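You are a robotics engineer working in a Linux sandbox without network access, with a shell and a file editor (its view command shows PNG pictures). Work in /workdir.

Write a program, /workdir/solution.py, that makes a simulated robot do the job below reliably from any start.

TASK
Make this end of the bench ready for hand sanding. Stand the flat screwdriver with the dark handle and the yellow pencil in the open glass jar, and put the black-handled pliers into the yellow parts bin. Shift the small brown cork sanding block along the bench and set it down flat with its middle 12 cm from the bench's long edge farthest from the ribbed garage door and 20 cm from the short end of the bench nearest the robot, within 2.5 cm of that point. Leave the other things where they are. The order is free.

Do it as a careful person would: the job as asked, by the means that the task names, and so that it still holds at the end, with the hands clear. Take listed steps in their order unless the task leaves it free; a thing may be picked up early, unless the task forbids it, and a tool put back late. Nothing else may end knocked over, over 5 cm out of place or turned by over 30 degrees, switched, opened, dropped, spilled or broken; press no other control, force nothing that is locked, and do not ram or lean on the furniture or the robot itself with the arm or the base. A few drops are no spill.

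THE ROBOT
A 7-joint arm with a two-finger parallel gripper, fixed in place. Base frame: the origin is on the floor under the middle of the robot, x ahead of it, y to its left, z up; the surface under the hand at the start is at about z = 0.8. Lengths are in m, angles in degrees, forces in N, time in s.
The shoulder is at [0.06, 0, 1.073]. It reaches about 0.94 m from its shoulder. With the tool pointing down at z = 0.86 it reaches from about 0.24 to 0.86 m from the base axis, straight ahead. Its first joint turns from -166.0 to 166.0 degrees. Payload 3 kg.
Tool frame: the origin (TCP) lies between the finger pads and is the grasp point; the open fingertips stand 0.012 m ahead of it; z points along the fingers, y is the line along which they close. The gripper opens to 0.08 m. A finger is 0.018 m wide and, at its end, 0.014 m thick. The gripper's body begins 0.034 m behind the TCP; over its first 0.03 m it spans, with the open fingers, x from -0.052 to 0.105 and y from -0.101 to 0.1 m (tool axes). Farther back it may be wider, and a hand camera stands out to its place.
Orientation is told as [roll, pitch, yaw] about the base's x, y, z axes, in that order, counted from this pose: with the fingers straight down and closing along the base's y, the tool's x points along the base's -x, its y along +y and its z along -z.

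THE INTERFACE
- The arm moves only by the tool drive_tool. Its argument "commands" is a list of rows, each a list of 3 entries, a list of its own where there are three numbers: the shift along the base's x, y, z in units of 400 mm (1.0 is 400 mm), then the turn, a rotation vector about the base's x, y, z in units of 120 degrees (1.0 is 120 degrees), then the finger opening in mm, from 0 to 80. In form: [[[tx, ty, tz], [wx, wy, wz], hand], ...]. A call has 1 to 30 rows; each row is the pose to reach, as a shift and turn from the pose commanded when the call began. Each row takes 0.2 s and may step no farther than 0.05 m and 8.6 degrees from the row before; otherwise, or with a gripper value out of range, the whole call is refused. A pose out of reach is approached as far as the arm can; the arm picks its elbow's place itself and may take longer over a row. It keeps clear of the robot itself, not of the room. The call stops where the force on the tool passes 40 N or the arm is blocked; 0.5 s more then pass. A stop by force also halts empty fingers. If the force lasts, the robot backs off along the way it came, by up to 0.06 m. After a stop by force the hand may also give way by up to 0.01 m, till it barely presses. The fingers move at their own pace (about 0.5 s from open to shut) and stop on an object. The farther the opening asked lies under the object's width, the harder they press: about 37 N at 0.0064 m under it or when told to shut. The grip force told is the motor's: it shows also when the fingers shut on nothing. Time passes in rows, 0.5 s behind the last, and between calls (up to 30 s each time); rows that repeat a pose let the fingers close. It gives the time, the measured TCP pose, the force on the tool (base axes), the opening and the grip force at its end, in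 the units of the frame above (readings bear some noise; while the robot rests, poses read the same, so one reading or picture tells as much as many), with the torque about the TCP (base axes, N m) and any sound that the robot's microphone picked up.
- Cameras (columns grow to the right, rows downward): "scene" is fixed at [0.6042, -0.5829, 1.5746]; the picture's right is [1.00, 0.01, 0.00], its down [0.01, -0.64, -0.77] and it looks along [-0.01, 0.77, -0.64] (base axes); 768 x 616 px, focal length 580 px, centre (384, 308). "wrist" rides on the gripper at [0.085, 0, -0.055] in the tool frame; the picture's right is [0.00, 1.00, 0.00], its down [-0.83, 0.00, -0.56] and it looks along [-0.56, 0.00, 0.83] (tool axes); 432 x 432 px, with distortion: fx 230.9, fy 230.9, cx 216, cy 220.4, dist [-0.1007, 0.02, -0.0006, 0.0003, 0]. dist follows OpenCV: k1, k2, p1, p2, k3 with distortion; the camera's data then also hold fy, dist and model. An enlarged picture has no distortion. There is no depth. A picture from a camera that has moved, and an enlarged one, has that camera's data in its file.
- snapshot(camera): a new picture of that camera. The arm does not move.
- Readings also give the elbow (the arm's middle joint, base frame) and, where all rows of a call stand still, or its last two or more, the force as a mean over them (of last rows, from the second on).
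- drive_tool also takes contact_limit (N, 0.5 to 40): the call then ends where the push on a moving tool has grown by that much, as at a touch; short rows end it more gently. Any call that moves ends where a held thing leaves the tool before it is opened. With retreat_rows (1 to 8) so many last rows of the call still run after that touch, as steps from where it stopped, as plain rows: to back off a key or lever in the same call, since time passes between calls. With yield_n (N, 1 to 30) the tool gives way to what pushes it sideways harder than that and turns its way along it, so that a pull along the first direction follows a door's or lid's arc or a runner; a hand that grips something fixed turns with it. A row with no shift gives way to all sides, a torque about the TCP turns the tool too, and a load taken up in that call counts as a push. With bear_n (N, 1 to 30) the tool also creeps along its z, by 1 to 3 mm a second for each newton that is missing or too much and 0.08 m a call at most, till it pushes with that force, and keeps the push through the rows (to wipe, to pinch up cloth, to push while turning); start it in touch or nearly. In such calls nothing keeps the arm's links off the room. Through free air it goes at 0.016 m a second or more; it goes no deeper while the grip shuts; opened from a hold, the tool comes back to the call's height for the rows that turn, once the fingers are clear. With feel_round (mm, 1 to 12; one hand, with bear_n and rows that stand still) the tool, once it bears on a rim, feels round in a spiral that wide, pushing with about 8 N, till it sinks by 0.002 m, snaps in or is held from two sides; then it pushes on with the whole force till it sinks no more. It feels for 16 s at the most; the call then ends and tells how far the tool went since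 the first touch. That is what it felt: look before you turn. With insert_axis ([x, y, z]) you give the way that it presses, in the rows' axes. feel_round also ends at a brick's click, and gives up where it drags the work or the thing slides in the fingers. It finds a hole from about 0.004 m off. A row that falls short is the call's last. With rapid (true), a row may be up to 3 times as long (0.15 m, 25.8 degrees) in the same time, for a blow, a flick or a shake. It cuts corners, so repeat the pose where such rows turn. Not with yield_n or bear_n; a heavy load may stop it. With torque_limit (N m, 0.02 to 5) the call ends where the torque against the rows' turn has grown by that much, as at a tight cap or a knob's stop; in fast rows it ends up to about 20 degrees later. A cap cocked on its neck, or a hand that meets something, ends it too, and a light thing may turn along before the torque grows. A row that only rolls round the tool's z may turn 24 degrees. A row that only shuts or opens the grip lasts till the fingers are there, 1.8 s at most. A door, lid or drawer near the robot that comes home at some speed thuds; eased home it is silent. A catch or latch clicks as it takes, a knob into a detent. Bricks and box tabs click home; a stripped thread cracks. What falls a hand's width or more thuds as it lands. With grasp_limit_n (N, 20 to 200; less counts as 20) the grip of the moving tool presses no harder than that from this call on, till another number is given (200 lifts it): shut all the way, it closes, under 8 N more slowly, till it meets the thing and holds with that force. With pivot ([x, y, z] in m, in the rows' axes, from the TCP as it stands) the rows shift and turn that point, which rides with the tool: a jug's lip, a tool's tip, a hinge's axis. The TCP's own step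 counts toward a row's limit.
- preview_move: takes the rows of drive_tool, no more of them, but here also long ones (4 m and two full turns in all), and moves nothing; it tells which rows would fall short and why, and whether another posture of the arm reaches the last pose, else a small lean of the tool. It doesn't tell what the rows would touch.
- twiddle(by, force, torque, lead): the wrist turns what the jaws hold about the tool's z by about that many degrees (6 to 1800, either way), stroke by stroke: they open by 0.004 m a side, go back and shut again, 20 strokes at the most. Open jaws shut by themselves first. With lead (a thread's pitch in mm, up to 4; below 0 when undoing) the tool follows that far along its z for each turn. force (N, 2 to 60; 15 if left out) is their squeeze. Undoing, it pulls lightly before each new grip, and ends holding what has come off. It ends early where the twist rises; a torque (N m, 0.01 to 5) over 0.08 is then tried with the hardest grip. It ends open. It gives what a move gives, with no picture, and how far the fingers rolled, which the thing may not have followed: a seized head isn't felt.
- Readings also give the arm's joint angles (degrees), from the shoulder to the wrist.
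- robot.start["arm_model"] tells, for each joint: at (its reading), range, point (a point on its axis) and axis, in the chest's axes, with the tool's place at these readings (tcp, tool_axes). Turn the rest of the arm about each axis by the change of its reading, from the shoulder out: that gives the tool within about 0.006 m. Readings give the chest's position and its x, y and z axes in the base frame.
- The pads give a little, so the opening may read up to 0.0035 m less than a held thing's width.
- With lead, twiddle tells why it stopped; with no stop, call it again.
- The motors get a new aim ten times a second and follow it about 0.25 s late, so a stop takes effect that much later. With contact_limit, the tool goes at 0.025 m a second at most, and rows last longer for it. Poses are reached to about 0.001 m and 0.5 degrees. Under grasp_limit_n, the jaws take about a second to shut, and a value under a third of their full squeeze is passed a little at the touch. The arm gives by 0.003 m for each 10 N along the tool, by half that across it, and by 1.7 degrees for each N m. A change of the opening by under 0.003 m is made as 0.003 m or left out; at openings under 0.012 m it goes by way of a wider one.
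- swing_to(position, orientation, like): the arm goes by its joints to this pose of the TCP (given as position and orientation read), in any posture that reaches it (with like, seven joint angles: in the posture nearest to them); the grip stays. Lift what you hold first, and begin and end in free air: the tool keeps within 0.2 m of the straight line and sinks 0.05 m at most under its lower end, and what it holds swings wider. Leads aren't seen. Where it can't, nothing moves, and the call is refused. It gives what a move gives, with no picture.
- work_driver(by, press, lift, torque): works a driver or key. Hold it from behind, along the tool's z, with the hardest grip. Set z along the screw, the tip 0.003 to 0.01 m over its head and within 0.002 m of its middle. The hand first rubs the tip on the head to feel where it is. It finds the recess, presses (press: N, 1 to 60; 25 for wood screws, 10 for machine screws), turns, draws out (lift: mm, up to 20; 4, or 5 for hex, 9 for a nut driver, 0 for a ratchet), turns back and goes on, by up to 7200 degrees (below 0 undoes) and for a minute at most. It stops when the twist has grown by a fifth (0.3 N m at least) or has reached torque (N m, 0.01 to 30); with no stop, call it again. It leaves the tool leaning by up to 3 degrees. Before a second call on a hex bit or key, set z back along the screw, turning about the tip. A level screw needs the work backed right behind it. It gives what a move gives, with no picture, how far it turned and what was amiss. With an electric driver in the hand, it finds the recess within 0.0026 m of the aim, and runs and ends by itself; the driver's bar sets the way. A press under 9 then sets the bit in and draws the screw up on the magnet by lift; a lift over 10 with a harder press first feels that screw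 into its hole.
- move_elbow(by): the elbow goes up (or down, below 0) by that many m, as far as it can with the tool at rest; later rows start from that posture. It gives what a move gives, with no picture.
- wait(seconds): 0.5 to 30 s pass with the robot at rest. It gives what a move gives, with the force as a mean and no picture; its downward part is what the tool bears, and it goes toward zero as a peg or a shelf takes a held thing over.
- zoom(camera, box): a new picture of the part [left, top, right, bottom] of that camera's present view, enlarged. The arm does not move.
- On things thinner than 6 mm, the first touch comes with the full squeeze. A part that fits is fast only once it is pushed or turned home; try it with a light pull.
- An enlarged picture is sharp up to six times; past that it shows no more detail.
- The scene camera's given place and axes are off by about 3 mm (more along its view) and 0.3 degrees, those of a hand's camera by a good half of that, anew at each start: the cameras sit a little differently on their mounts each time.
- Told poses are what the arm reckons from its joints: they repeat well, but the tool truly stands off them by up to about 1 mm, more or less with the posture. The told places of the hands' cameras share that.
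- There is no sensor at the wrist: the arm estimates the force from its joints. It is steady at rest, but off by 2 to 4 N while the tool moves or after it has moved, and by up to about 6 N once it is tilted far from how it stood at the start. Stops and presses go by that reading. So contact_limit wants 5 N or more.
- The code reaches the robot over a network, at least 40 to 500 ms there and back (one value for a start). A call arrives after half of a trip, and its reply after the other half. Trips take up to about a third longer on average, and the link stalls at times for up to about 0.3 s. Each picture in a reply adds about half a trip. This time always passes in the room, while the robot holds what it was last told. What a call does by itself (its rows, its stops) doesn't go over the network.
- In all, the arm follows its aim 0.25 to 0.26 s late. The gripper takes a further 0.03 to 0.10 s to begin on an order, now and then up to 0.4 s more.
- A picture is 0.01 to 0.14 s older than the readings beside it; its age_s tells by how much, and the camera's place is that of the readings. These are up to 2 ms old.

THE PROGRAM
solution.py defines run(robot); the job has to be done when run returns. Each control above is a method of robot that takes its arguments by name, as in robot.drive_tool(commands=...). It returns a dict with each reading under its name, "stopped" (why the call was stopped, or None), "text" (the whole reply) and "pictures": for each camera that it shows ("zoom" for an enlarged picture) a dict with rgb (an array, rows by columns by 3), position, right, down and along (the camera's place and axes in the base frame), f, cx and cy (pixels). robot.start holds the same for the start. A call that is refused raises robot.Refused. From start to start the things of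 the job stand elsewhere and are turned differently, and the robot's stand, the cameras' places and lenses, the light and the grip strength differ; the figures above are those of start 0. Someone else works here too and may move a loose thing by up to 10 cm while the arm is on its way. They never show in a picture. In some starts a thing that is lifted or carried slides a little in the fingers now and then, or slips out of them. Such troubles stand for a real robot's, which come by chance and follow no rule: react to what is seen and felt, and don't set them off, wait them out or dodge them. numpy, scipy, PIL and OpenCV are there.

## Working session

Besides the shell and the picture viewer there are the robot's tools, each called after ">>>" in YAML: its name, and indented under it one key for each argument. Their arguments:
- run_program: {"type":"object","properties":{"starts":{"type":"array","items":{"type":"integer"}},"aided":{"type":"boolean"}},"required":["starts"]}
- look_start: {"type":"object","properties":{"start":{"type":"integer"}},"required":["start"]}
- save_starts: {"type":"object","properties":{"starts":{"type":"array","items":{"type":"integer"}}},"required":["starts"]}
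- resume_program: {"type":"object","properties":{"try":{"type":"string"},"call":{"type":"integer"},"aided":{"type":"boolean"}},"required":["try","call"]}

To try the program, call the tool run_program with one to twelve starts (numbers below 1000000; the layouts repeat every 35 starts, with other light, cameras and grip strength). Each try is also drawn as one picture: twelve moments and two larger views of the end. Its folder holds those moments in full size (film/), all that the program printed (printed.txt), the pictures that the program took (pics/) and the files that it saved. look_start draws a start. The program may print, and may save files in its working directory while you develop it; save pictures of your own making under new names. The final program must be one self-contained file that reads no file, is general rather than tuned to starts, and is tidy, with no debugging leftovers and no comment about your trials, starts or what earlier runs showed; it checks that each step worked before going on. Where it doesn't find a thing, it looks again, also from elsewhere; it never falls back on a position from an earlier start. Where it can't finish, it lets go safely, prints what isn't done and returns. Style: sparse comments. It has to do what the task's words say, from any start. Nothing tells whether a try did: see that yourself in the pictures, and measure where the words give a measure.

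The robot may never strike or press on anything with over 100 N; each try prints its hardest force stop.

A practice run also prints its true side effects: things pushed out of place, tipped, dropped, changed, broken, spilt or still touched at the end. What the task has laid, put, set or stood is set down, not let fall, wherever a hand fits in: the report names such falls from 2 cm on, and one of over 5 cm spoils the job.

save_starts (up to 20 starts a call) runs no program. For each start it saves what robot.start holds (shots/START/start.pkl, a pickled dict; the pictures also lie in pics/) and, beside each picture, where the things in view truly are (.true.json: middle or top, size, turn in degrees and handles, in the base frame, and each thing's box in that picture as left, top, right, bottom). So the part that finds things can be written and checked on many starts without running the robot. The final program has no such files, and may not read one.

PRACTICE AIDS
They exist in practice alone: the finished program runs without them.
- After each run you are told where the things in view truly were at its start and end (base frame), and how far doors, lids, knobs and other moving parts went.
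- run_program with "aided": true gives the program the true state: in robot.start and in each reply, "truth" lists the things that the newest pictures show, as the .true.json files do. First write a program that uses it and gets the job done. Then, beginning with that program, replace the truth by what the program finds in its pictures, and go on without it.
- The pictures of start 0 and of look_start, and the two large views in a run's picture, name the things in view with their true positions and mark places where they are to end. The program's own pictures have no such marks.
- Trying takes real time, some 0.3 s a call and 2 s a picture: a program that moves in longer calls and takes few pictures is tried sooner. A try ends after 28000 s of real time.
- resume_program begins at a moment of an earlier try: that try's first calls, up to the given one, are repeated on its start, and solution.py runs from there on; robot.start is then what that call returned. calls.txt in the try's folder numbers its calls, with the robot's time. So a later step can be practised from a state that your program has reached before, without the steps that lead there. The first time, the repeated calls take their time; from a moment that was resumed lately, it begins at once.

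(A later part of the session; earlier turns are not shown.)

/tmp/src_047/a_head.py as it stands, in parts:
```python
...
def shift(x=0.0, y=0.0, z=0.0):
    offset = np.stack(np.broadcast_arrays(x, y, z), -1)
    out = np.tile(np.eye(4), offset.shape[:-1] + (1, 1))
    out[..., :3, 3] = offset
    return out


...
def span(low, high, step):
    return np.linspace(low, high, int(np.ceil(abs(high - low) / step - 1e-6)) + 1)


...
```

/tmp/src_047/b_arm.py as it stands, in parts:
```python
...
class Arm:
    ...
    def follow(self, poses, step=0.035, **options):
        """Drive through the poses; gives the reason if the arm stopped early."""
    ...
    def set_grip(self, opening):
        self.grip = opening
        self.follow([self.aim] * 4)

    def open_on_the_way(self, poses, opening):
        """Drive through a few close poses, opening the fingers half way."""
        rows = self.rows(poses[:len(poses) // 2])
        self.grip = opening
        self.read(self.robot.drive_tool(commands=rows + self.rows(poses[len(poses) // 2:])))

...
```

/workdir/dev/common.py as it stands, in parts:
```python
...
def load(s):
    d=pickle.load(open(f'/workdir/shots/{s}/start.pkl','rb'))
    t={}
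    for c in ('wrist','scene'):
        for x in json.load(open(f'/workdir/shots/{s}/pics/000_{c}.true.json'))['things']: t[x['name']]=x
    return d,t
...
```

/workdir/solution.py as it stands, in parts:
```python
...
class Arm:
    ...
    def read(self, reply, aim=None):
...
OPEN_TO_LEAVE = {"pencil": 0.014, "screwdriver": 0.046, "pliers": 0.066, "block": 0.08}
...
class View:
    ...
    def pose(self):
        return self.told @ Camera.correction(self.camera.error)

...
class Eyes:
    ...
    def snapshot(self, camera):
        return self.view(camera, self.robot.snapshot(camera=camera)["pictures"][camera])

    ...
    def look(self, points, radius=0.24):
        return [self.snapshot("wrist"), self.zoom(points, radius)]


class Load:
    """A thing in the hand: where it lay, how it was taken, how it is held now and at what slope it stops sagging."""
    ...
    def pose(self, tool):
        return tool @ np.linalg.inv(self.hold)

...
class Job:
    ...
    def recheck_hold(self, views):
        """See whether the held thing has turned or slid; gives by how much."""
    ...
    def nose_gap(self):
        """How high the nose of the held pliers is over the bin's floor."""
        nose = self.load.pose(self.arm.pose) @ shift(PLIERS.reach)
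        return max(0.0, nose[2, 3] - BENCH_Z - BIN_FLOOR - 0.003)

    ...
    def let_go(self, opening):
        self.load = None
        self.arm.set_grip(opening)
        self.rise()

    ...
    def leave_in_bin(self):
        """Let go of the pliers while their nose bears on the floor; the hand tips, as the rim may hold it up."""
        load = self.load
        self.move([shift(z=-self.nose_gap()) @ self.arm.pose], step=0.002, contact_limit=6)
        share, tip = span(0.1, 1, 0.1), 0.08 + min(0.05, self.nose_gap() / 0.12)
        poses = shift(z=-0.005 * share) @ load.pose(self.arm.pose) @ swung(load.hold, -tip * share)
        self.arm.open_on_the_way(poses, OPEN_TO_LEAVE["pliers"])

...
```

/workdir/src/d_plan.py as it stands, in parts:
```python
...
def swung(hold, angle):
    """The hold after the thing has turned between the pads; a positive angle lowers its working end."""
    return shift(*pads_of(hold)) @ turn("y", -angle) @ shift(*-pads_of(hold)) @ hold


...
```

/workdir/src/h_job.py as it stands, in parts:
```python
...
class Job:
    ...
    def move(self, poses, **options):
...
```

```bash
cd /workdir && grep -n "" runs/056_start179/log.txt | sed -n 1,75p | cut -c1-240
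```

```text
1:   hold pliers [45.  0. 52.] 42 -> [-50.   0.  56.] 131
2:== put_aside cpu 0
3:== lay cpu 0
4:4 drive 214.8 [0.154, 0.42, 1.112] q [39, 8, 40, 104, -2, 112, 5] F -3.3 op 0.0509 pliers t92 inhand [-57.   3.  56.]  
5:5 drive 215.9 [0.154, 0.42, 1.143] q [39, 7, 40, 100, -2, 116, 5] F -4.1 op 0.0509 pliers t92 inhand [-57.   3.  56.]  
6:6 drive 221.1 [0.22, 0.344, 1.143] q [51, -34, 28, 143, -28, 73, -76] F 0.0 op 0.0506 pliers t92 inhand [-57.   4.  56.]  
7:   hold pliers [-50.   0.  56.] 131 -> [-50.   0.  56.] 131
8:9 drive 229.6 [0.219, 0.344, 0.976] q [45, -19, 36, 154, -39, 55, -54] F -1.0 op 0.0506 pliers t92 inhand [-57.   4.  57.]  
9:10 drive 236.3 [0.166, 0.363, 0.968] q [48, -15, 41, 151, -36, 60, -49] F -1.1 op 0.0506 pliers t92 inhand [-57.   4.  56.]  
10:11 drive 238.4 [0.156, 0.367, 0.967] q [49, -14, 42, 150, -35, 61, -47] F 0.2 op 0.0506 pliers t90 inhand [-55.   5.  59.] stopped in row 7: the force on the tool changed by as much as was asked; the commanded pos 
11:12 drive 240.0 [0.156, 0.367, 0.967] q [49, -14, 43, 150, -35, 61, -47] F 3.3 op 0.0506 pliers t90 inhand [-56.   5.  58.]  
12:13 drive 241.6 [0.152, 0.369, 0.967] q [49, -14, 43, 149, -35, 62, -47] F 0.3 op 0.0506 pliers t88 inhand [-54.   5.  59.] stopped in row 4: the force on the tool changed by as much as was asked; the commanded pos 
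13:14 drive 243.1 [0.152, 0.369, 0.967] q [49, -14, 43, 149, -35, 62, -47] F -0.1 op 0.0506 pliers t88 inhand [-54.   5.  59.]  
14:15 drive 244.7 [0.149, 0.371, 0.966] q [49, -13, 43, 149, -35, 62, -46] F 1.5 op 0.0504 pliers t87 inhand [-52.   6.  61.] stopped in row 4: the force on the tool changed by as much as was asked; the commanded pos 
15:16 drive 246.2 [0.149, 0.37, 0.966] q [49, -13, 43, 149, -35, 62, -46] F 3.8 op 0.0504 pliers t87 inhand [-53.   6.  61.]  
16:17 drive 247.7 [0.147, 0.372, 0.966] q [49, -13, 44, 149, -36, 62, -46] F 0.9 op 0.0502 pliers t85 inhand [-51.   7.  62.] stopped in row 4: the force on the tool changed by as much as was asked; the commanded pos 
17:18 drive 249.2 [0.147, 0.372, 0.966] q [49, -13, 44, 149, -36, 62, -46] F -0.5 op 0.0502 pliers t85 inhand [-51.   7.  62.]  
18:19 drive 251.2 [0.139, 0.375, 0.965] q [49, -12, 45, 148, -36, 62, -44] F 0.0 op 0.0501 pliers t82 inhand [-47.   8.  64.] stopped in row 6: the force on the tool changed by as much as was asked; the commanded pos 
19:20 drive 252.7 [0.139, 0.375, 0.965] q [49, -12, 45, 148, -36, 62, -44] F 0.3 op 0.0501 pliers t82 inhand [-47.   8.  64.]  
20:21 drive 254.7 [0.132, 0.379, 0.964] q [50, -11, 46, 148, -36, 63, -43] F -1.5 op 0.0499 pliers t79 inhand [-44.   9.  67.] stopped in row 7: the force on the tool changed by as much as was asked; the commanded pos 
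21:22 drive 256.2 [0.132, 0.379, 0.964] q [50, -11, 46, 148, -36, 63, -43] F -1.5 op 0.0499 pliers t79 inhand [-44.   9.  67.]  
22:23 drive 258.4 [0.122, 0.383, 0.961] q [50, -10, 47, 147, -36, 64, -42] F -0.5 op 0.0498 pliers t76 inhand [-39.   9.  69.] stopped in row 7: the force on the tool changed by as much as was asked; the commanded pos 
23:24 drive 259.9 [0.122, 0.383, 0.962] q [50, -10, 46, 147, -36, 64, -42] F -0.8 op 0.0496 pliers t76 inhand [-39.   9.  69.]  
24:25 drive 262.2 [0.113, 0.384, 0.948] q [50, -7, 48, 146, -37, 64, -39] F -0.3 op 0.0 pliers t29 inhand [-117.   10.   77.] stopped in row 9: the held thing left the tool; the commanded pose is now the measured one 
25:26 drive 263.6 [0.113, 0.384, 0.948] q [50, -7, 48, 146, -37, 64, -39] F 0.0 op 0.0 pliers t1 inhand [-119.    7.   80.]  
26:27 drive 264.9 [0.113, 0.384, 0.964] q [50, -10, 47, 146, -35, 65, -42] F -0.1 op 0.0   
27:28 drive 266.1 [0.113, 0.384, 0.996] q [52, -15, 45, 145, -30, 67, -48] F 0.1 op 0.0   
28:== survey cpu 1
29:29 drive 270.2 [0.13, 0.647, 1.205] q [52, 14, 41, 87, -23, 76, -114] F 0.2 op 0.0   
30:32 drive 274.5 [0.138, 0.393, 1.205] q [44, -29, 33, 123, 1, 88, -67] F -0.7 op 0.0   
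31:35 drive 279.3 [0.482, 0.649, 1.14] q [47, 44, 26, 49, -31, 83, -34] F -0.4 op 0.0   
32:38 drive 286.7 [0.634, 0.331, 1.145] q [19, 30, 11, 65, 5, 97, 45] F -0.2 op 0.0   
33:   see bin [0.679 0.422 0.8  ] 83 err [-1. -2.] [0.69]
34:   see sander [0.324 0.329 0.8  ] 52 err [-1. -1.] [0.42]
35:   see jar [0.471 0.749 0.8  ] 90 err [-1.  6.] [0.19]
36:   see block [0.36  0.732 0.8  ] -90 err [-0.  1.] [0.8]
37:   see screwdriver [0.164 0.569 0.812] -123 err [-0. -0.] [0.41]
38:   see pliers [0.081 0.4   0.808] -10 err [1. 8.] [0.55]
39:   see pliers [0.081 0.4   0.808] -10 err [1. 8.] [0.55]
40:== take pliers cpu 15
41:41 drive 312.1 [0.205, 0.386, 1.049] q [43, -13, 36, 134, -18, 76, -23] F -1.0 op 0.0765   
42:42 drive 315.3 [0.013, 0.411, 0.996] q [59, -7, 52, 137, -32, 73, -44] F 0.7 op 0.0765   
43:   see pliers [0.081 0.4   0.808] -11 err [1. 8.] [0.4]
44:45 drive 324.1 [0.013, 0.412, 0.876] q [61, 16, 49, 138, -51, 70, -23] F 1.9 op 0.0765   
45:   see screwdriver [0.163 0.57  0.812] -122 err [-1.  1.] [0.38]
46:   see pliers [0.081 0.4   0.808] -11 err [1. 8.] [0.42]
47:48 drive 330.1 [0.014, 0.412, 0.828] q [64, 25, 45, 136, -58, 69, -17] F 0.9 op 0.0765   
48:49 drive 332.6 [0.014, 0.412, 0.815] q [65, 27, 43, 135, -60, 69, -15] F 2.1 op 0.0765  stopped in row 9: the force on the tool changed by as much as was asked; the commanded pos 
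49:50 drive 333.5 [0.014, 0.412, 0.816] q [65, 27, 44, 135, -59, 69, -16] F 1.5 op 0.0765   
50:   see pliers [0.08  0.4   0.808] -11 err [0. 8.] [0.34]
51:53 drive 338.1 [0.014, 0.412, 0.816] q [65, 27, 44, 135, -60, 69, -16] F 1.3 op 0.0542   
52:54 drive 339.5 [0.014, 0.412, 0.831] q [64, 24, 45, 136, -57, 69, -17] F -2.0 op 0.0542 pliers t6 inhand [40.  9. 59.]  
53:55 drive 345.2 [0.129, 0.443, 0.831] q [55, 23, 38, 136, -66, 63, -25] F 0.0 op 0.0542 pliers t6 inhand [40.  9. 59.]  
54:56 drive 346.5 [0.129, 0.443, 0.85] q [54, 20, 39, 137, -63, 63, -28] F -1.7 op 0.0542 pliers t13 inhand [33.  9. 63.]  
55:57 drive 349.8 [0.129, 0.442, 1.098] q [53, -16, 41, 132, -32, 73, -65] F -2.1 op 0.0542 pliers t54 inhand [-12.   9.  76.]  
56:   hold pliers [45. -0. 52.] 42 -> [-11.   4.  72.] 94
57:== put_in cpu 27
58:60 drive 352.6 [0.129, 0.443, 1.111] q [53, -17, 40, 131, -31, 74, -66] F -1.8 op 0.0542 pliers t54 inhand [-12.  10.  76.]  
59:61 drive 359.3 [0.395, 0.436, 1.166] q [30, 2, 23, 100, 0, 84, 7] F -3.2 op 0.0542 pliers t89 inhand [-12.   9.  76.]  
60:62 drive 365.8 [0.661, 0.429, 1.111] q [19, 28, 10, 81, 40, 65, 93] F -3.6 op 0.0542 pliers t54 inhand [-13.  10.  76.]  
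61:   see bin [0.68  0.422 0.8  ] 84 err [-0. -2.] [0.6]
62:   hold pliers [-11.   4.  72.] 94 -> [-12.   2.  72.] 97
63:65 drive 368.2 [0.66, 0.43, 1.114] q [19, 28, 10, 81, 40, 65, 93] F -2.9 op 0.0542 pliers t54 inhand [-12.   9.  76.]  
64:66 drive 369.5 [0.658, 0.407, 1.11] q [17, 25, 11, 87, 44, 63, 88] F -2.3 op 0.0542 pliers t52 inhand [-12.   9.  76.]  
65:67 drive 371.9 [0.658, 0.407, 0.977] q [16, 33, 12, 93, 49, 52, 76] F -1.2 op 0.0542 pliers t52 inhand [-12.  10.  76.]  
66:68 drive 373.8 [0.658, 0.407, 0.952] q [16, 35, 12, 93, 50, 50, 75] F -2.3 op 0.0542 pliers t52 inhand [-12.   9.  75.]  
67:69 drive 377.1 [0.661, 0.393, 0.938] q [21, 35, 8, 93, 41, 49, 82] F -2.1 op 0.0542 pliers t51 inhand [-1.  9. 76.] stopped in row 13: the force on the tool changed by as much as was asked; the commanded po 
68:70 drive 378.6 [0.66, 0.394, 0.938] q [21, 35, 8, 93, 40, 49, 82] F -0.3 op 0.0542 pliers t52 inhand [-1.  8. 76.]  
69:   MOVED parts bin [0.68, 0.424, 0.863] [0.679, 0.427, 0.863] 174.0 174.0 tilt 0
70:71 drive 382.6 [0.663, 0.373, 0.916] q [30, 36, -1, 92, 23, 50, 96] F -0.4 op 0.0542 pliers t40 inhand [31.  7. 66.]  
71:   put pliers: cost 0 left 0.001
72:   see bin [0.68  0.425 0.8  ] 83 err [ 1. -2.] [0.7]
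73:   hold pliers [-12.   2.  72.] 97 -> [29.  1. 68.] 63
74:74 drive 384.3 [0.663, 0.374, 0.916] q [30, 36, -1, 92, 23, 50, 96] F -0.2 op 0.0542 pliers t40 inhand [32.  7. 65.]  
75:75 drive 387.0 [0.662, 0.376, 0.91] q [33, 37, -4, 90, 18, 51, 100] F -0.5 op 0.0662 pliers t1 inhand [ 14.   8. 104.]  
```

```bash
cd /workdir && cat dev/lib.py | head -60; cat > dev/mkrel.py <<'EOF'
"""usage: mkrel.py RUNDIR N VARIANT -> solution.py that only releases the pliers"""
import sys,pickle,glob,numpy as np
run,n,var=sys.argv[1],int(sys.argv[2]),sys.argv[3]
D=pickle.load(open(f'/workdir/runs/{run}/pics.pkl','rb'))
p=[p for p in D['pics'] if p['n']==n][0]
blob=pickle.dumps(dict(hold=p['held'][1],things=p['things'],bench=D['bench'],cams=D['cams'])).hex()
s='\n\n\n'.join(open(f).read().strip('\n') for f in sorted(glob.glob('/workdir/src/[a-y]_*.py')))+'\n'
s+=f'''
import pickle
def run(robot):
    H=pickle.loads(bytes.fromhex("{blob}"))
    job=Job(robot); job.planner.bench=H['bench']; job.things.update(H['things'])
    for k,(e,c) in H['cams'].items(): job.eyes.cameras[k].error,job.eyes.cameras[k].bench_colour=e,c
    job.arm.grip=0; job.load=load=Load('pliers',np.eye(4),H['hold'],job.arm.opening); load.hold=H['hold']
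    self=job
    job.recheck_hold(job.eyes.look(job.things['bin'][:3,3]))
    def say(t):
        r=robot.snapshot(camera='scene'); w=[x for x in r.get('truth',[]) if x['name']=='pliers']
        print(t,job.arm.pose[:3,3].round(4),job.arm.opening,[(x['centre'],x.get('tilt'),x.get('foot')) for x in w],'gap',round(job.nose_gap(),4) if job.load else None)
    say('start')
{open('/workdir/dev/rel_'+var+'.txt').read()}
    say('end')
    job.let_go(OPEN_TO_LEAVE['pliers'])
'''
open('/workdir/solution.py','w').write(s)
EOF
cat > dev/rel_a.txt <<'EOF'
    job.leave_in_bin()
EOF
python dev/mkrel.py 056_start179 73 a && echo ok
```

```text
import glob,os
from common import *
for f in sorted(glob.glob('/workdir/src/[a-y]_*.py')): exec(compile(open(f).read(),f,'exec'))
def truth_things(t,bench_=None):
    th={}
    def F(k,dy=0): return flat(*t[k]['centre'][:2],np.radians(t[k]['yaw']+dy))
    if 'pencil' in t: th['pencil']=F('pencil',-90)@PENCIL.resting
    if 'flat screwdriver' in t: th['screwdriver']=F('flat screwdriver')@SCREWDRIVER.resting
    if 'pliers' in t: th['pliers']=F('pliers')@shift(0,0.007)@PLIERS.resting
    if 'sanding block' in t: th['block']=F('sanding block')
    if 'brush jar' in t: th['jar']=F('brush jar')
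    if 'parts bin' in t: th['bin']=F('parts bin',-90)
    if 'sheet sander' in t: th['sander']=F('sheet sander')
    elif bench_ is not None:
        c,u,v,a=bench_; th['sander']=flat(*(c+.1095*u+.3247*v),np.radians(a+142))
    return th
def true_bench(t):
    c,u,v,a=bench(t); return flat(*(c+.42*v),np.arctan2(u[1],u[0]))
def survey_dirs(): return sorted(glob.glob('/workdir/runs/00[89]_start*'),key=lambda d:int(d.split('start')[1]))
def load_views(L,K,cams):
    views=[]
    for l in L:
        v=View(l['pic'],cams[l['cam']]); sol=[apply(l['pose'],p) for p in fingers(l['opening'])+[PALM]]
        if l['cam']=='scene': sol+=K.solids(l['q'])+[apply(l['pose'],p) for p in FITTINGS]
        v.hide(sol); views.append(v)
    return views
def load_survey(d):
    D=pickle.load(open(d+'/survey.pkl','rb')); K=Kinematics(D['start']); cams={'scene':Camera(1),'wrist':Camera(.6)}
    s=int(d.split('start')[1]); t=load(s%35)[1]
    return s,load_views(D['log'],K,cams),t,cams
def load_cal(d):
    s,V,t,cams=load_survey(d); b,cs=pickle.load(open(d+'/cal.pkl','rb'))
    for c,(e,col) in zip(cams.values(),cs): c.error,c.bench_colour=e,np.float32(col)
    return s,V,t,b
def overlay(v,name,pose,size=280,cue=None,draw=True):
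    eye=apply(np.linalg.inv(pose),v.pose[None,:3,3])[0]
    P=[v.project(apply(pose,sum(p.edges(eye,1e-5)).reshape(-1,3)/2)) for p in PARTS[name]]
    A=np.vstack(P)
    if not np.isfinite(A).all(): return None
    c=(A.min(0)+A.max(0))/2; h=(A.max(0)-A.min(0)).max()*.62
    if (c<0).any() or (c>v.size).any(): return None
    k=size/2/h; M=np.array([[k,0,size/2-k*(c[0]-.5)],[0,k,size/2-k*(c[1]-.5)]])
    src=(255*np.clip(v.rgb/200,0,1)**.7).astype(np.uint8) if cue is None else np.dstack([np.nan_to_num(v.cue(cue)*255).clip(0,255).astype(np.uint8)]*3)
    im=cv2.warpAffine(src,M,(size,size),flags=cv2.INTER_LINEAR)
    for p,col in zip(P,[(0,255,255),(255,0,255),(0,255,0)]):
        if draw:
            for x in (p-c)*k+size/2: cv2.circle(im,(int(round(x[0])),int(round(x[1]))),1,col,-1)
    return im
def load_run(r,s):
    D=pickle.load(open(glob.glob(f'/workdir/runs/{r}_start{s}')[0]+'/pics.pkl','rb')); K=Kinematics(D['start']); cams={'scene':Camera(1),'wrist':Camera(.6)}
    for k,(e,c) in D['cams'].items(): cams[k].error,cams[k].bench_colour=e,np.float32(c)
    for x in D['pics']: x['pic']['rgb']=cv2.imdecode(x['pic']['rgb'],1)
    D['K']=K; D['cameras']=cams; D['by']={x['n']:x for x in D['pics']}
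    return D
def run_views(D,ns): return load_views([D['by'][n] for n in ns],D['K'],D['cameras'])
def draw(v,things,h=420,cue=None):
    im=(255*np.clip(v.rgb/220,0,1)**.7).astype(np.uint8) if cue is None else np.dstack([np.nan_to_num(v.cue(cue)*200+40).clip(0,255).astype(np.uint8)]*3)
    k=h/im.shape[0]; im=cv2.resize(im,None,fx=k,fy=k,interpolation=cv2.INTER_AREA); m=cv2.resize(np.isnan(v.light).astype(np.uint8),im.shape[1::-1],interpolation=cv2.INTER_NEAREST)
    cv2.drawContours(im,cv2.findContours(m,cv2.RETR_LIST,cv2.CHAIN_APPROX_NONE)[0],-1,(255,0,0),1)
    for n,p in things.items():
ok
```

>>> resume_program:
  try: "056_start179"
  call: 164
  aided: true

```text
start 179: the program ran to its end; ended at 393 s after 10 calls; force stops 0; side effects: bench pliers was dropped, not set down; pliers was let fall 5 cm into its place; picture: runs/057_start179/film.png
truly, at the start (base frame, m): flat screwdriver middle [0.164, 0.569, 0.813], turned -123.0 degrees; brush jar middle [0.472, 0.743, 0.879], turned -22.0 degrees; pencil middle [0.289, 0.609, 0.804], turned -77.0 degrees; pliers middle [0.062, 0.285, 0.808], turned -103.0 degrees; parts bin middle [0.68, 0.424, 0.862], turned 174.0 degrees; sanding block middle [0.36, 0.731, 0.815], turned -90.0 degrees; bench top top [0.42, 1.44, 0.8], turned -90.0 degrees
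truly, at the end (base frame, m): brush jar middle [0.472, 0.743, 0.879], turned -22.0 degrees; pencil middle [0.483, 0.757, 0.876], turned -26.0 degrees; pliers middle [0.662, 0.412, 0.812], turned 106.0 degrees; parts bin middle [0.679, 0.427, 0.862], turned 174.0 degrees; sanding block middle [0.36, 0.731, 0.815], turned -90.0 degrees; bench top top [0.42, 1.44, 0.8], turned -90.0 degrees; sheet sander switch middle [0.331, 0.337, 0.969], slid to 0.0 (shut 0.0, open 0.01); front paper clamp middle [0.381, 0.44, 0.819], turned to -0.0 degrees (shut 0.0, open 70.0); sheet sander middle [0.325, 0.33, 0.883], turned 52.0 degrees; claw hammer middle [0.754, 0.837, 0.813], turned -90.0 degrees; rear paper clamp middle [0.27, 0.297, 0.819], turned to -0.0 degrees (shut 0.0, open 70.0)
truly, parts that move: sheet sander switch slides from 0 (shut) to 10 (open) mm: 0 at the start, 0 to 0 on the way, 0 at the end; rear paper clamp turns from 0 (shut) to 70 (open) degrees: -0 at the start, -0 to -0 on the way, -0 at the end; front paper clamp turns from 0 (shut) to 70 (open) degrees: -0 at the start, -0 to -0 on the way, -0 at the end
start [0.663  0.3733 0.9159] 0.0542 [([0.661, 0.423, 0.863], 40, None)] gap 0.0
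end [0.6627 0.3737 0.9109] 0.0662 [([0.662, 0.412, 0.812], 1, None)] gap 0.0
```

```bash
cd /workdir && cat > dev/rel_b.txt <<'EOF'
    share, tip = span(0.1, 1, 0.1), 0.08
    poses = shift(z=-0.005 * share) @ load.pose(self.arm.pose) @ swung(load.hold, -tip * share)
    for p in poses[[1,4,6,9]]:
        self.arm.follow([p],step=.002); say('  step')
    self.arm.set_grip(0.066)
EOF
python dev/mkrel.py 056_start179 73 b && echo ok
```

```text
ok
```

>>> resume_program:
  try: "056_start179"
  call: 164
  aided: true

```text
start 179: the program ran to its end; ended at 396 s after 17 calls; force stops 0; side effects: none; picture: runs/058_start179/film.png
truly, at the start (base frame, m): flat screwdriver middle [0.164, 0.569, 0.813], turned -123.0 degrees; brush jar middle [0.472, 0.743, 0.879], turned -22.0 degrees; pencil middle [0.289, 0.609, 0.804], turned -77.0 degrees; pliers middle [0.062, 0.285, 0.808], turned -103.0 degrees; parts bin middle [0.68, 0.424, 0.862], turned 174.0 degrees; sanding block middle [0.36, 0.731, 0.815], turned -90.0 degrees; bench top top [0.42, 1.44, 0.8], turned -90.0 degrees
truly, at the end (base frame, m): brush jar middle [0.472, 0.743, 0.879], turned -22.0 degrees; pencil middle [0.483, 0.757, 0.876], turned -26.0 degrees; pliers middle [0.66, 0.414, 0.812], turned 102.0 degrees; parts bin middle [0.679, 0.428, 0.862], turned 173.0 degrees; sanding block middle [0.36, 0.731, 0.815], turned -90.0 degrees; bench top top [0.42, 1.44, 0.8], turned -90.0 degrees; sheet sander switch middle [0.331, 0.337, 0.969], slid to 0.0 (shut 0.0, open 0.01); front paper clamp middle [0.381, 0.44, 0.819], turned to -0.0 degrees (shut 0.0, open 70.0); sheet sander middle [0.325, 0.33, 0.883], turned 52.0 degrees; claw hammer middle [0.754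, 0.837, 0.813], turned -90.0 degrees; rear paper clamp middle [0.27, 0.297, 0.819], turned to -0.0 degrees (shut 0.0, open 70.0)
truly, parts that move: front paper clamp turns from 0 (shut) to 70 (open) degrees: -0 at the start, -0 to -0 on the way, -0 at the end; sheet sander switch slides from 0 (shut) to 10 (open) mm: 0 at the start, 0 to 0 on the way, 0 at the end; rear paper clamp turns from 0 (shut) to 70 (open) degrees: -0 at the start, -0 to -0 on the way, -0 at the end
start [0.663  0.3733 0.9159] 0.0542 [([0.661, 0.423, 0.863], 40, None)] gap 0.0
  step [0.6632 0.3731 0.9155] 0.0542 [([0.661, 0.423, 0.863], 40, None)] gap 0.0
  step [0.6626 0.3735 0.9134] 0.0542 [([0.66, 0.424, 0.862], 39, None)] gap 0.0
  step [0.6631 0.3732 0.9127] 0.0542 [([0.661, 0.424, 0.861], 38, None)] gap 0.0
  step [0.6629 0.3738 0.9118] 0.0542 [([0.66, 0.426, 0.86], 37, None)] gap 0.0
end [0.6625 0.3736 0.9109] 0.0662 [([0.66, 0.414, 0.812], 1, None)] gap 0.0
```

```bash
cd /workdir/dev && cat t_foot.py; ls ../runs | cut -d_ -f1 | uniq -c | tr '\n' ' '; python t_foot.py 052 2>&1 | tail -15
```

```text
from lib import *
import re,sys
for d in sorted(sum([glob.glob(f'/workdir/runs/{r}_start*') for r in sys.argv[1:]],[])):
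    r,s=d.split('/')[-1].split('_start')
    try: D=pickle.load(open(d+'/pics.pkl','rb'))
    except Exception as e: continue
    P=[x for x in D['pics'] if x['held'] and x['held'][0]=='pliers' and 'bin' in x['things'] and np.linalg.norm((x['pose']-x['things']['bin'])[:2,3])<.16 and x['pose'][2,3]<.98]
    if not P: continue
    x=P[-1]; t=x['truth']['pliers']; B=np.linalg.inv(x['things']['bin'])
    sl=min(t['tilt'],180-t['tilt']); y=np.radians(t['yaw']); nose=np.array(t['centre'])+.0865*np.array([np.cos(y)*np.cos(np.radians(sl)),np.sin(y)*np.cos(np.radians(sl)),0])
    print(r,s,'z',t['centre'][2],'tilt',t['tilt'],'foot',t['foot_top_z'][0],'nose',apply(B,nose[None])[0,:2].round(3),'hand z',x['pose'][2,3].round(3))
      1 003       1 004       1 005       1 006       1 007       4 008      12 009       1 010       6 011      12 012      12 013       2 014       1 015       1 016      12 017       1 018       1 019       1 020       1 021       2 022      12 023       1 024       1 025       4 026       4 027      12 028       3 029      12 030       1 031       3 032       1 033      12 034       1 035       8 036       1 037       1 038       1 039       1 040       1 041       8 042       1 043       1 044       1 045       1 046      12 047       1 048       1 049       1 050       1 051      10 052       1 053       1 054       1 055       1 056       1 057       1 058 
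```

```bash
cd /workdir/dev && python t_foot.py 033 035 041 046 2>&1 | tail -45; grep -l "pliers t" ../runs/0[345]*/log.txt | cut -d/ -f3 | cut -d_ -f1 | uniq -c | tr '\n' ' '
```

```text
035 146 z 0.871 tilt 47 foot 0.802 nose [ 0.081 -0.002] hand z 0.926
041 159 z 0.859 tilt 144 foot 0.801 nose [0.082 0.007] hand z 0.906
046 134 z 0.855 tilt 33 foot 0.801 nose [ 0.077 -0.009] hand z 0.899
      3 032      12 034       1 035       8 036       1 039       1 040       1 041       8 042       1 044       1 045       1 046       1 053       1 054       1 055       1 056 
```

```bash
cd /workdir/dev && python t_foot.py 032 034 036 039 040 042 044 045 054 055 2>&1 | tail -45
```

```text
032 134 z 0.855 tilt 147 foot 0.801 nose [0.08  0.008] hand z 0.898
032 137 z 0.864 tilt 41 foot 0.801 nose [-0.084 -0.033] hand z 0.915
034 145 z 0.864 tilt 41 foot 0.802 nose [0.063 0.01 ] hand z 0.915
034 149 z 0.889 tilt 75 foot 0.802 nose [-0.057 -0.01 ] hand z 0.955
034 151 z 0.855 tilt 33 foot 0.801 nose [-0.079  0.007] hand z 0.901
034 153 z 0.868 tilt 136 foot 0.802 nose [ 0.089 -0.038] hand z 0.921
034 154 z 0.879 tilt 57 foot 0.802 nose [ 0.06  -0.027] hand z 0.938
034 160 z 0.865 tilt 42 foot 0.802 nose [ 0.054 -0.045] hand z 0.914
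034 163 z 0.858 tilt 35 foot 0.801 nose [ 0.082 -0.007] hand z 0.905
034 169 z 0.866 tilt 42 foot 0.802 nose [ 0.054 -0.044] hand z 0.918
034 170 z 0.854 tilt 33 foot 0.801 nose [ 0.078 -0.01 ] hand z 0.898
034 172 z 0.865 tilt 42 foot 0.802 nose [0.085 0.032] hand z 0.915
034 174 z 0.867 tilt 43 foot 0.802 nose [0.061 0.033] hand z 0.917
036 140 z 0.883 tilt 63 foot 0.802 nose [ 0.073 -0.044] hand z 0.948
036 147 z 0.865 tilt 139 foot 0.801 nose [ 0.086 -0.016] hand z 0.915
036 155 z 0.864 tilt 40 foot 0.802 nose [ 0.06  -0.028] hand z 0.914
039 155 z 0.863 tilt 40 foot 0.802 nose [ 0.061 -0.032] hand z 0.915
040 150 z 0.872 tilt 49 foot 0.802 nose [-0.082 -0.032] hand z 0.928
042 102 z 0.865 tilt 139 foot 0.802 nose [0.074 0.046] hand z 0.915
042 135 z 0.888 tilt 71 foot 0.802 nose [-0.048  0.005] hand z 0.961
042 137 z 0.87 tilt 133 foot 0.8 nose [-0.062  0.015] hand z 0.923
042 147 z 0.869 tilt 135 foot 0.802 nose [ 0.068 -0.015] hand z 0.923
042 170 z 0.855 tilt 147 foot 0.801 nose [0.082 0.006] hand z 0.9
044 141 z 0.887 tilt 109 foot 0.803 nose [0.053 0.046] hand z 0.955
045 146 z 0.871 tilt 47 foot 0.802 nose [ 0.081 -0.003] hand z 0.925
054 179 z 0.863 tilt 40 foot 0.801 nose [0.064 0.032] hand z 0.917
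055 179 z 0.859 tilt 144 foot 0.801 nose [0.078 0.008] hand z 0.906
```

```bash
cd /workdir && cat > dev/rel_c.txt <<'EOF'
    self.move([shift(z=-self.nose_gap()) @ self.arm.pose], step=0.002, contact_limit=6)
    share, tip = span(0.1, 1, 0.1), 0.12
    poses = shift(z=-0.005 * share) @ load.pose(self.arm.pose) @ swung(load.hold, -tip * share)
    self.arm.open_on_the_way(poses, OPEN_TO_LEAVE["pliers"])
EOF
python dev/mkrel.py 056_start179 73 c && echo ok
```

```text
ok
```

>>> resume_program:
  try: "056_start179"
  call: 164
  aided: true

```text
start 179: the program ran to its end; ended at 393 s after 10 calls; force stops 0; side effects: bench pliers was dropped, not set down; pliers was let fall 5 cm into its place; picture: runs/059_start179/film.png
truly, at the start (base frame, m): flat screwdriver middle [0.164, 0.569, 0.813], turned -123.0 degrees; brush jar middle [0.472, 0.743, 0.879], turned -22.0 degrees; pencil middle [0.289, 0.609, 0.804], turned -77.0 degrees; pliers middle [0.062, 0.285, 0.808], turned -103.0 degrees; parts bin middle [0.68, 0.424, 0.862], turned 174.0 degrees; sanding block middle [0.36, 0.731, 0.815], turned -90.0 degrees; bench top top [0.42, 1.44, 0.8], turned -90.0 degrees
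truly, at the end (base frame, m): brush jar middle [0.472, 0.743, 0.879], turned -22.0 degrees; pencil middle [0.483, 0.757, 0.876], turned -26.0 degrees; pliers middle [0.663, 0.412, 0.812], turned 100.0 degrees; parts bin middle [0.679, 0.428, 0.862], turned 174.0 degrees; sanding block middle [0.36, 0.731, 0.815], turned -90.0 degrees; bench top top [0.42, 1.44, 0.8], turned -90.0 degrees; sheet sander switch middle [0.331, 0.337, 0.969], slid to 0.0 (shut 0.0, open 0.01); front paper clamp middle [0.381, 0.44, 0.819], turned to -0.0 degrees (shut 0.0, open 70.0); sheet sander middle [0.325, 0.33, 0.883], turned 52.0 degrees; claw hammer middle [0.754, 0.837, 0.813], turned -90.0 degrees; rear paper clamp middle [0.27, 0.297, 0.819], turned to -0.0 degrees (shut 0.0, open 70.0)
truly, parts that move: front paper clamp turns from 0 (shut) to 70 (open) degrees: -0 at the start, -0 to -0 on the way, -0 at the end; sheet sander switch slides from 0 (shut) to 10 (open) mm: 0 at the start, 0 to 0 on the way, 0 at the end; rear paper clamp turns from 0 (shut) to 70 (open) degrees: -0 at the start, -0 to -0 on the way, -0 at the end
start [0.663  0.3733 0.9159] 0.0542 [([0.661, 0.423, 0.863], 40, None)] gap 0.0
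end [0.6633 0.374  0.9107] 0.0662 [([0.663, 0.412, 0.812], 1, None)] gap 0.0
```

```bash
cd /workdir && cat > dev/rel_d.txt <<'EOF'
    self.arm.set_grip(0.066)
EOF
python dev/mkrel.py 056_start179 73 d && echo ok; ls runs/059_start179/film runs/059_start179/pics
```

```text
ok
runs/059_start179/film:
00_383s.png
01_383s.png
02_383s.png
03_383s.png
04_383s.png
05_384s.png
06_384s.png
07_388s.png
08_388s.png
09_388s.png
10_393s.png
11_393s.png

runs/059_start179/pics:
196_zoom.json
196_zoom.png
197_scene.json
197_scene.png
198_wrist.json
198_wrist.png
199_zoom.json
199_zoom.png
200_scene.json
200_scene.png
203_scene.json
203_scene.png
```

>>> resume_program:
  try: "056_start179"
  call: 164
  aided: true

```text
start 179: the program ran to its end; ended at 391 s after 9 calls; force stops 0; side effects: none; picture: runs/060_start179/film.png
truly, at the start (base frame, m): flat screwdriver middle [0.164, 0.569, 0.813], turned -123.0 degrees; brush jar middle [0.472, 0.743, 0.879], turned -22.0 degrees; pencil middle [0.289, 0.609, 0.804], turned -77.0 degrees; pliers middle [0.062, 0.285, 0.808], turned -103.0 degrees; parts bin middle [0.68, 0.424, 0.862], turned 174.0 degrees; sanding block middle [0.36, 0.731, 0.815], turned -90.0 degrees; bench top top [0.42, 1.44, 0.8], turned -90.0 degrees
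truly, at the end (base frame, m): brush jar middle [0.472, 0.743, 0.879], turned -22.0 degrees; pencil middle [0.483, 0.757, 0.876], turned -26.0 degrees; pliers middle [0.663, 0.412, 0.812], turned 100.0 degrees; parts bin middle [0.679, 0.427, 0.862], turned 174.0 degrees; bench top top [0.42, 1.44, 0.8], turned -90.0 degrees; sheet sander switch middle [0.331, 0.337, 0.969], slid to 0.0 (shut 0.0, open 0.01); front paper clamp middle [0.381, 0.44, 0.819], turned to -0.0 degrees (shut 0.0, open 70.0); sheet sander middle [0.325, 0.33, 0.883], turned 52.0 degrees; claw hammer middle [0.754, 0.837, 0.813], turned -90.0 degrees; rear paper clamp middle [0.27, 0.297, 0.819], turned to -0.0 degrees (shut 0.0, open 70.0)
truly, parts that move: front paper clamp turns from 0 (shut) to 70 (open) degrees: -0 at the start, -0 to -0 on the way, -0 at the end; sheet sander switch slides from 0 (shut) to 10 (open) mm: 0 at the start, 0 to 0 on the way, 0 at the end; rear paper clamp turns from 0 (shut) to 70 (open) degrees: -0 at the start, -0 to -0 on the way, -0 at the end
start [0.663  0.3733 0.9159] 0.0542 [([0.661, 0.423, 0.863], 40, None)] gap 0.0
end [0.6629 0.3733 0.9159] 0.0662 [([0.663, 0.412, 0.812], 1, None)] gap 0.0
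```

```bash
cd /workdir/runs && ls -d 02[4-9]* 03[1-9]* 04[0-6]* | tr '\n' ' '; echo; for d in $(ls -d 02[4-9]* 03[1-9]* 04[0-6]* | awk -F_ '!s[$1]++'); do echo $d $(grep -c open_on_the_way $d/solution.py) $(grep -c nose_gap $d/solution.py) $(wc -l < $d/calls.txt) $(ls $d/pics | head -1); done
```

```text
024_start108 025_start108 026_start103 026_start108 026_start113 026_start115 027_start105 027_start111 027_start114 027_start115 028_start116 028_start117 028_start118 028_start119 028_start120 028_start121 028_start122 028_start123 028_start124 028_start125 028_start126 028_start127 029_start116 029_start117 029_start121 031_start135 032_start134 032_start135 032_start137 033_start134 034_start145 034_start146 034_start149 034_start151 034_start153 034_start154 034_start160 034_start163 034_start169 034_start170 034_start172 034_start174 035_start146 036_start140 036_start141 036_start146 036_start147 036_start150 036_start155 036_start159 036_start170 037_start150 038_start159 039_start155 040_start150 041_start159 042_start102 042_start134 042_start135 042_start137 042_start141 042_start146 042_start147 042_start170 043_start137 044_start141 045_start146 046_start134 
024_start108 0 0 134 159_zoom.json
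025_start108 0 0 135 160_zoom.json
026_start103 0 0 160 000_scene.json
027_start105 0 0 236 000_scene.json
028_start116 0 0 167 000_scene.json
029_start116 0 3 172 000_scene.json
031_start135 000_scene.json
032_start134 0 3 283 000_scene.json
033_start134 0 0 165 191_wrist.json
034_start145 0 4 144 000_scene.json
035_start146 2 4 388 247_scene.json
036_start140 2 4 451 000_scene.json
037_start150 2 4 383 154_scene.json
038_start159 2 4 589 240_scene.json
039_start155 2 4 439 283_scene.json
040_start150 2 4 360 155_scene.json
041_start159 2 4 407 241_scene.json
042_start102 2 4 391 000_scene.json
043_start137 2 4 90 000_scene.json
044_start141 2 4 584 182_scene.json
045_start146 2 4 503 193_scene.json
046_start134 2 4 510 273_scene.jsongrep: 031_start135/solution.py: No such file or directory
grep: 031_start135/solution.py: No such file or directory
bash: 031_start135/calls.txt: No such file or directory
```

```bash
cd /workdir/runs && grep -n "pliers" 034_start146/log.txt | cut -c1-200 | tail -22; grep -n -A12 "def leave_in_bin" 035_start146/solution.py | head -30
```

```text
119:124 drive 257.7 [0.155, 0.509, 0.882] q [56, 14, 23, 134, -10, 34, -2] F -1.3 op 0.0 pliers t1 inhand [47. -8. 74.] stopped in row 3: the held thing left the tool; the commanded pose is now the me
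120:125 drive 259.2 [0.156, 0.509, 0.882] q [56, 14, 23, 134, -10, 34, -2] F -1.4 op 0.0 pliers t1 inhand [47. -8. 74.]  
121:PRINT pliers: the pliers slipped out of the fingers
135:   see pliers [0.154 0.463 0.808] 90 err [-8.  1.] [0.59]
191:== take pliers cpu 68
193:   see pliers [0.153 0.464 0.808] 91 err [-9.  2.] [0.61]
195:   see pliers [0.154 0.465 0.808] 90 err [-8.  3.] [0.65]
200:208 drive 429.6 [0.154, 0.45, 0.835] q [46, 22, 32, 130, -19, 53, 3] F -4.5 op 0.0524 pliers t1 inhand [-14.  -7.   4.]  
201:209 drive 432.4 [0.153, 0.45, 1.034] q [42, -1, 37, 123, -3, 78, -10] F 0.1 op 0.0 pliers t145 inhand [-98. -53. 189.] stopped in row 11: the held thing left the tool; the commanded pose is now th
202:210 drive 434.0 [0.153, 0.45, 1.034] q [42, -1, 37, 123, -3, 78, -10] F 0.3 op 0.0 pliers t144 inhand [-98. -53. 190.]  
203:PRINT pliers: the pliers slipped out of the fingers
214:   see pliers [0.215 0.474 0.808] 124 err [ 9. -3.] [0.15]
215:== confirm pliers cpu 80
221:PRINT pliers: cannot see the pliers in the bin
234:   see pliers [0.21  0.478 0.808] 122 err [4. 1.] [0.14]
257:   MOVED pliers [0.206, 0.477, 0.822] [0.211, 0.476, 0.823] 123.0 120.0 tilt 145
263:== confirm pliers cpu 90
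269:PRINT pliers: cannot see the pliers in the bin
280:   see pliers [0.217 0.489 0.808] 128 err [ 6. 13.] [0.22]
281:== confirm pliers cpu 99
287:PRINT pliers: cannot see the pliers in the bin
289:PRINT Not done: the pliers.
1762:    def leave_in_bin(self):
1763-        """Let go of the pliers while their nose bears on the floor; the hand tips, as the rim may hold it up."""
1764-        load = self.load
1765-        self.move([shift(z=-self.nose_gap()) @ self.arm.pose], step=0.002, contact_limit=6)
1766-        share, tip = span(0.1, 1, 0.1), 0.08 + min(0.05, self.nose_gap() / 0.12)
1767-        poses = shift(z=-0.005 * share) @ load.pose(self.arm.pose) @ swung(load.hold, -tip * share)
1768-        self.arm.open_on_the_way(poses, OPEN_TO_LEAVE["pliers"])
1769-
1770-    def put_in(self):
1771-        """Stand the held tool on the floor of its container and let go."""
1772-        load, container = self.load, CONTAINERS[self.load.name]
1773-
1774-        def plan(first):
```

```bash
cd /workdir/runs && wc -l 033_start134/solution.py; tail -30 033_start134/solution.py | cut -c1-200; cat 033_start134/printed.txt | cut -c1-200 | tail -20; grep -n "pliers" 032_start134/log.txt | cut -c1-200 | tail -14
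```

```text
8 033_start134/solution.py
import numpy as np
def run(robot):
    def show(o):
        print({k:o.get(k) for k in ('position','orientation','wrist_force','opening','stopped')},[ {k:v for k,v in x.items() if k in('name','centre','yaw','tilt','size')} for x in o.get('truth',[]) if
    show(robot.start)
    show(robot.snapshot(camera='wrist'))
    for k in range(5):
        show(robot.drive_tool(commands=[[[0,0,-0.002/0.4],[0,0,0],0]]*3))
{'position': [0.8383, 0.0565, 0.8917], 'orientation': [0.2, 3.1, 30.8], 'wrist_force': [-0.1, 0.4, 2.0], 'opening': 0.0542, 'stopped': None} [{'name': 'pliers', 'centre': [0.79, 0.036, 0.851], 'size':
{'position': None, 'orientation': None, 'wrist_force': None, 'opening': None, 'stopped': None} [{'name': 'pliers', 'centre': [0.79, 0.035, 0.851], 'size': [0.173, 0.04, 0.016], 'yaw': -148.0, 'tilt': 
{'position': [0.8394, 0.0564, 0.8914], 'orientation': [0.0, 2.7, 30.6], 'wrist_force': [-1.3, -1.5, 5.0], 'opening': 0.0542, 'stopped': None} [{'name': 'pliers', 'centre': [0.791, 0.035, 0.851], 'size
{'position': [0.8397, 0.0559, 0.8914], 'orientation': [-0.1, 2.6, 30.7], 'wrist_force': [-0.5, -3.1, 9.0], 'opening': 0.0542, 'stopped': None} [{'name': 'pliers', 'centre': [0.791, 0.035, 0.851], 'siz
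{'position': [0.8401, 0.0557, 0.8914], 'orientation': [0.0, 2.2, 30.8], 'wrist_force': [0.5, -0.5, 0.1], 'opening': 0.0542, 'stopped': None} [{'name': 'pliers', 'centre': [0.791, 0.035, 0.851], 'size'
{'position': [0.8402, 0.0562, 0.8916], 'orientation': [0.2, 2.1, 31.0], 'wrist_force': [2.1, -0.1, 1.3], 'opening': 0.0542, 'stopped': None} [{'name': 'pliers', 'centre': [0.792, 0.035, 0.851], 'size'
{'position': [0.841, 0.0556, 0.8913], 'orientation': [0.0, 2.0, 30.8], 'wrist_force': [3.4, -3.4, 6.1], 'opening': 0.0542, 'stopped': None} [{'name': 'pliers', 'centre': [0.792, 0.035, 0.851], 'size':
223:235 drive 561.6 [0.518, 0.396, 0.835] q [42, 56, -4, 66, 6, 100, 3] F -2.4 op 0.0542 pliers t179 inhand [42. -8. 49.]  
224:236 drive 565.2 [0.501, 0.382, 1.096] q [41, 40, -3, 56, 5, 126, 5] F -2.9 op 0.0542 pliers t177 inhand [39. -8. 53.]  
225:   hold pliers [45.  0. 52.] 42 -> [41.  0. 52.] 43
227:239 drive 573.2 [0.795, 0.041, 1.095] q [11, 42, -14, 54, 7, 89, -30] F -3.7 op 0.0542 pliers t138 inhand [39. -8. 53.]  
229:   hold pliers [41.  0. 52.] 43 -> [41.  0. 52.] 43
230:242 drive 576.9 [0.815, 0.043, 0.957] q [11, 48, -12, 62, 8, 73, -30] F -3.9 op 0.0542 pliers t138 inhand [39. -8. 53.]  
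231:243 drive 579.0 [0.814, 0.043, 0.932] q [11, 50, -12, 64, 8, 70, -30] F -2.4 op 0.0542 pliers t138 inhand [39. -8. 53.]  
232:244 drive 584.8 [0.836, 0.055, 0.898] q [10, 59, -11, 52, 8, 73, -29] F -1.0 op 0.0542 pliers t147 inhand [45. -8. 45.]  
233:   put pliers: cost 0 left 0.001
235:   hold pliers [41.  0. 52.] 43 -> [47.  0. 47.] 36
236:247 drive 587.1 [0.836, 0.055, 0.897] q [10, 59, -11, 52, 8, 73, -29] F -1.6 op 0.0542 pliers t147 inhand [45. -8. 45.]  
237:248 drive 588.3 [0.835, 0.055, 0.894] q [10, 59, -11, 52, 8, 72, -29] F -1.3 op 0.0542 pliers t149 inhand [46. -8. 44.]  
238:   MOVED pliers [0.797, 0.023, 0.853] [0.805, 0.029, 0.812] -149.0 -152.0 tilt 179
242:== confirm pliers cpu 103
```

```bash
cd /workdir && sed -n 243,250p runs/032_start134/calls.txt; cat > dev/rel_e.txt <<'EOF'
    self.move([shift(z=-self.nose_gap()) @ self.arm.pose], step=0.002, contact_limit=6)
    say('down')
    share, tip = span(0.2, 1, 0.2), 0.08 + min(0.05, self.nose_gap() / 0.12)
    poses = shift(z=-0.005 * share) @ load.pose(self.arm.pose) @ swung(load.hold, -tip * share)
    print(self.arm.follow(poses))
    say('tipped')
    self.arm.set_grip(0.066)
EOF
python dev/mkrel.py 032_start134 246 d && echo ok
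```

```text
243 579.0 s drive_tool
244 584.8 s drive_tool
245 585.1 s snapshot
246 585.6 s zoom
247 587.1 s drive_tool
248 588.3 s drive_tool
249 589.9 s drive_tool
250 591.4 s drive_tool
ok
```

>>> resume_program:
  try: "032_start134"
  call: 247
  aided: true

```text
start 134: the program ran to its end; ended at 596 s after 9 calls; force stops 0; side effects: none; picture: runs/061_start134/film.png
truly, at the start (base frame, m): flat screwdriver middle [0.518, 0.428, 0.813], turned -168.0 degrees; brush jar middle [0.769, 0.45, 0.879], turned -101.0 degrees; pencil middle [0.635, 0.368, 0.804], turned -122.0 degrees; pliers middle [0.217, 0.327, 0.808], turned 42.0 degrees; parts bin middle [0.8, 0.035, 0.862], turned -59.0 degrees; sanding block middle [0.581, 0.639, 0.815], turned -135.0 degrees; bench top top [1.315, 0.863, 0.8], turned -135.0 degrees; sheet sander switch middle [0.473, 0.146, 0.969], slid to 0.0 (shut 0.0, open 0.01); sheet sander middle [0.464, 0.145, 0.883], turned 7.0 degrees; rear paper clamp middle [0.401, 0.161, 0.819], turned to -0.0 degrees (shut 0.0, open 70.0)
truly, at the end (base frame, m): flat screwdriver middle [0.767, 0.449, 0.904], turned -87.0 degrees; brush jar middle [0.769, 0.45, 0.879], turned -101.0 degrees; pliers middle [0.808, 0.03, 0.812], turned -152.0 degrees; parts bin middle [0.8, 0.035, 0.862], turned -59.0 degrees; claw hammer middle [1.125, 0.2, 0.813], turned -135.0 degrees; front paper clamp middle [0.58, 0.183, 0.819], turned to -0.0 degrees (shut 0.0, open 70.0); sheet sander switch middle [0.473, 0.146, 0.969], slid to 0.0 (shut 0.0, open 0.01); sheet sander middle [0.464, 0.145, 0.883], turned 7.0 degrees
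truly, parts that move: sheet sander switch slides from 0 (shut) to 10 (open) mm: 0 at the start, 0 to 0 on the way, 0 at the end; rear paper clamp turns from 0 (shut) to 70 (open) degrees: -0 at the start, -0 to -0 on the way, -0 at the end; front paper clamp turns from 0 (shut) to 70 (open) degrees: -0 at the start, -0 to -0 on the way, -0 at the end
start [0.8356 0.0554 0.8972] 0.0542 [([0.798, 0.024, 0.855], 147, None)] gap 0.0
end [0.835  0.0551 0.8969] 0.0662 [([0.808, 0.03, 0.812], 179, None)] gap 0.0
```

```bash
cd /workdir/runs && ls 030_start134; tail -12 033_start134/calls.txt; grep -n "0.838\|0.839" 030_start134/log.txt | cut -c1-200 | tail; sed -n 155,164p 030_start134/calls.txt
```

```text
calls.txt
film
film.png
pics
printed.txt
solution.py
154 350.4 s drive_tool
155 356.3 s drive_tool
156 356.7 s snapshot
157 357.2 s zoom
158 358.6 s drive_tool
159 360.1 s drive_tool
160 360.4 s snapshot
161 362.0 s drive_tool
162 363.4 s drive_tool
163 365.3 s drive_tool
164 366.8 s drive_tool
165 368.2 s drive_tool
155 356.3 s drive_tool
156 356.7 s snapshot
157 357.2 s zoom
158 358.6 s drive_tool
159 360.1 s drive_tool
160 361.9 s drive_tool
161 363.4 s drive_tool
162 365.2 s drive_tool
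163 365.5 s snapshot
164 366.0 s zoomgrep: 030_start134/log.txt: No such file or directory
```

```bash
cd /workdir && python dev/mkrel.py 032_start134 246 e && echo ok
```

```text
ok
```

>>> resume_program:
  try: "030_start134"
  call: 157
  aided: true

```text
start 134: the program ran to its end; ended at 372 s after 13 calls; force stops 0; side effects: pliers was let fall 4 cm into its place; picture: runs/062_start134/film.png
truly, at the start (base frame, m): flat screwdriver middle [0.518, 0.428, 0.813], turned -168.0 degrees; brush jar middle [0.769, 0.45, 0.879], turned -101.0 degrees; pencil middle [0.635, 0.368, 0.804], turned -122.0 degrees; pliers middle [0.217, 0.327, 0.808], turned 42.0 degrees; parts bin middle [0.8, 0.035, 0.862], turned -59.0 degrees; sanding block middle [0.581, 0.639, 0.815], turned -135.0 degrees; bench top top [1.315, 0.863, 0.8], turned -135.0 degrees; sheet sander switch middle [0.473, 0.146, 0.969], slid to 0.0 (shut 0.0, open 0.01); sheet sander middle [0.464, 0.145, 0.883], turned 7.0 degrees; rear paper clamp middle [0.401, 0.161, 0.819], turned to -0.0 degrees (shut 0.0, open 70.0)
truly, at the end (base frame, m): flat screwdriver middle [0.518, 0.428, 0.813], turned -168.0 degrees; brush jar middle [0.769, 0.45, 0.879], turned -101.0 degrees; pliers middle [0.798, 0.038, 0.812], turned -148.0 degrees; parts bin middle [0.795, 0.032, 0.862], turned -59.0 degrees; sanding block middle [0.581, 0.639, 0.815], turned -135.0 degrees; claw hammer middle [1.125, 0.2, 0.813], turned -135.0 degrees; front paper clamp middle [0.58, 0.183, 0.819], turned to -0.0 degrees (shut 0.0, open 70.0); sheet sander switch middle [0.473, 0.146, 0.969], slid to 0.0 (shut 0.0, open 0.01); sheet sander middle [0.464, 0.145, 0.883], turned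 7.0 degrees
truly, parts that move: sheet sander switch slides from 0 (shut) to 10 (open) mm: 0 at the start, 0 to 0 on the way, 0 at the end; rear paper clamp turns from 0 (shut) to 70 (open) degrees: -0 at the start, -0 to -0 on the way, -0 at the end; front paper clamp turns from 0 (shut) to 70 (open) degrees: -0 at the start, -0 to -0 on the way, -0 at the end
start [0.8386 0.0563 0.8971] 0.0542 [([0.791, 0.036, 0.854], 32, None)] gap 0.0051
down [0.8391 0.0566 0.892 ] 0.0542 [([0.791, 0.036, 0.851], 30, None)] gap 0.0
None
tipped [0.8393 0.0566 0.8912] 0.0542 [([0.792, 0.036, 0.851], 29, None)] gap 0.0
end [0.8393 0.0562 0.8912] 0.0662 [([0.798, 0.038, 0.812], 1, None)] gap 0.0
```

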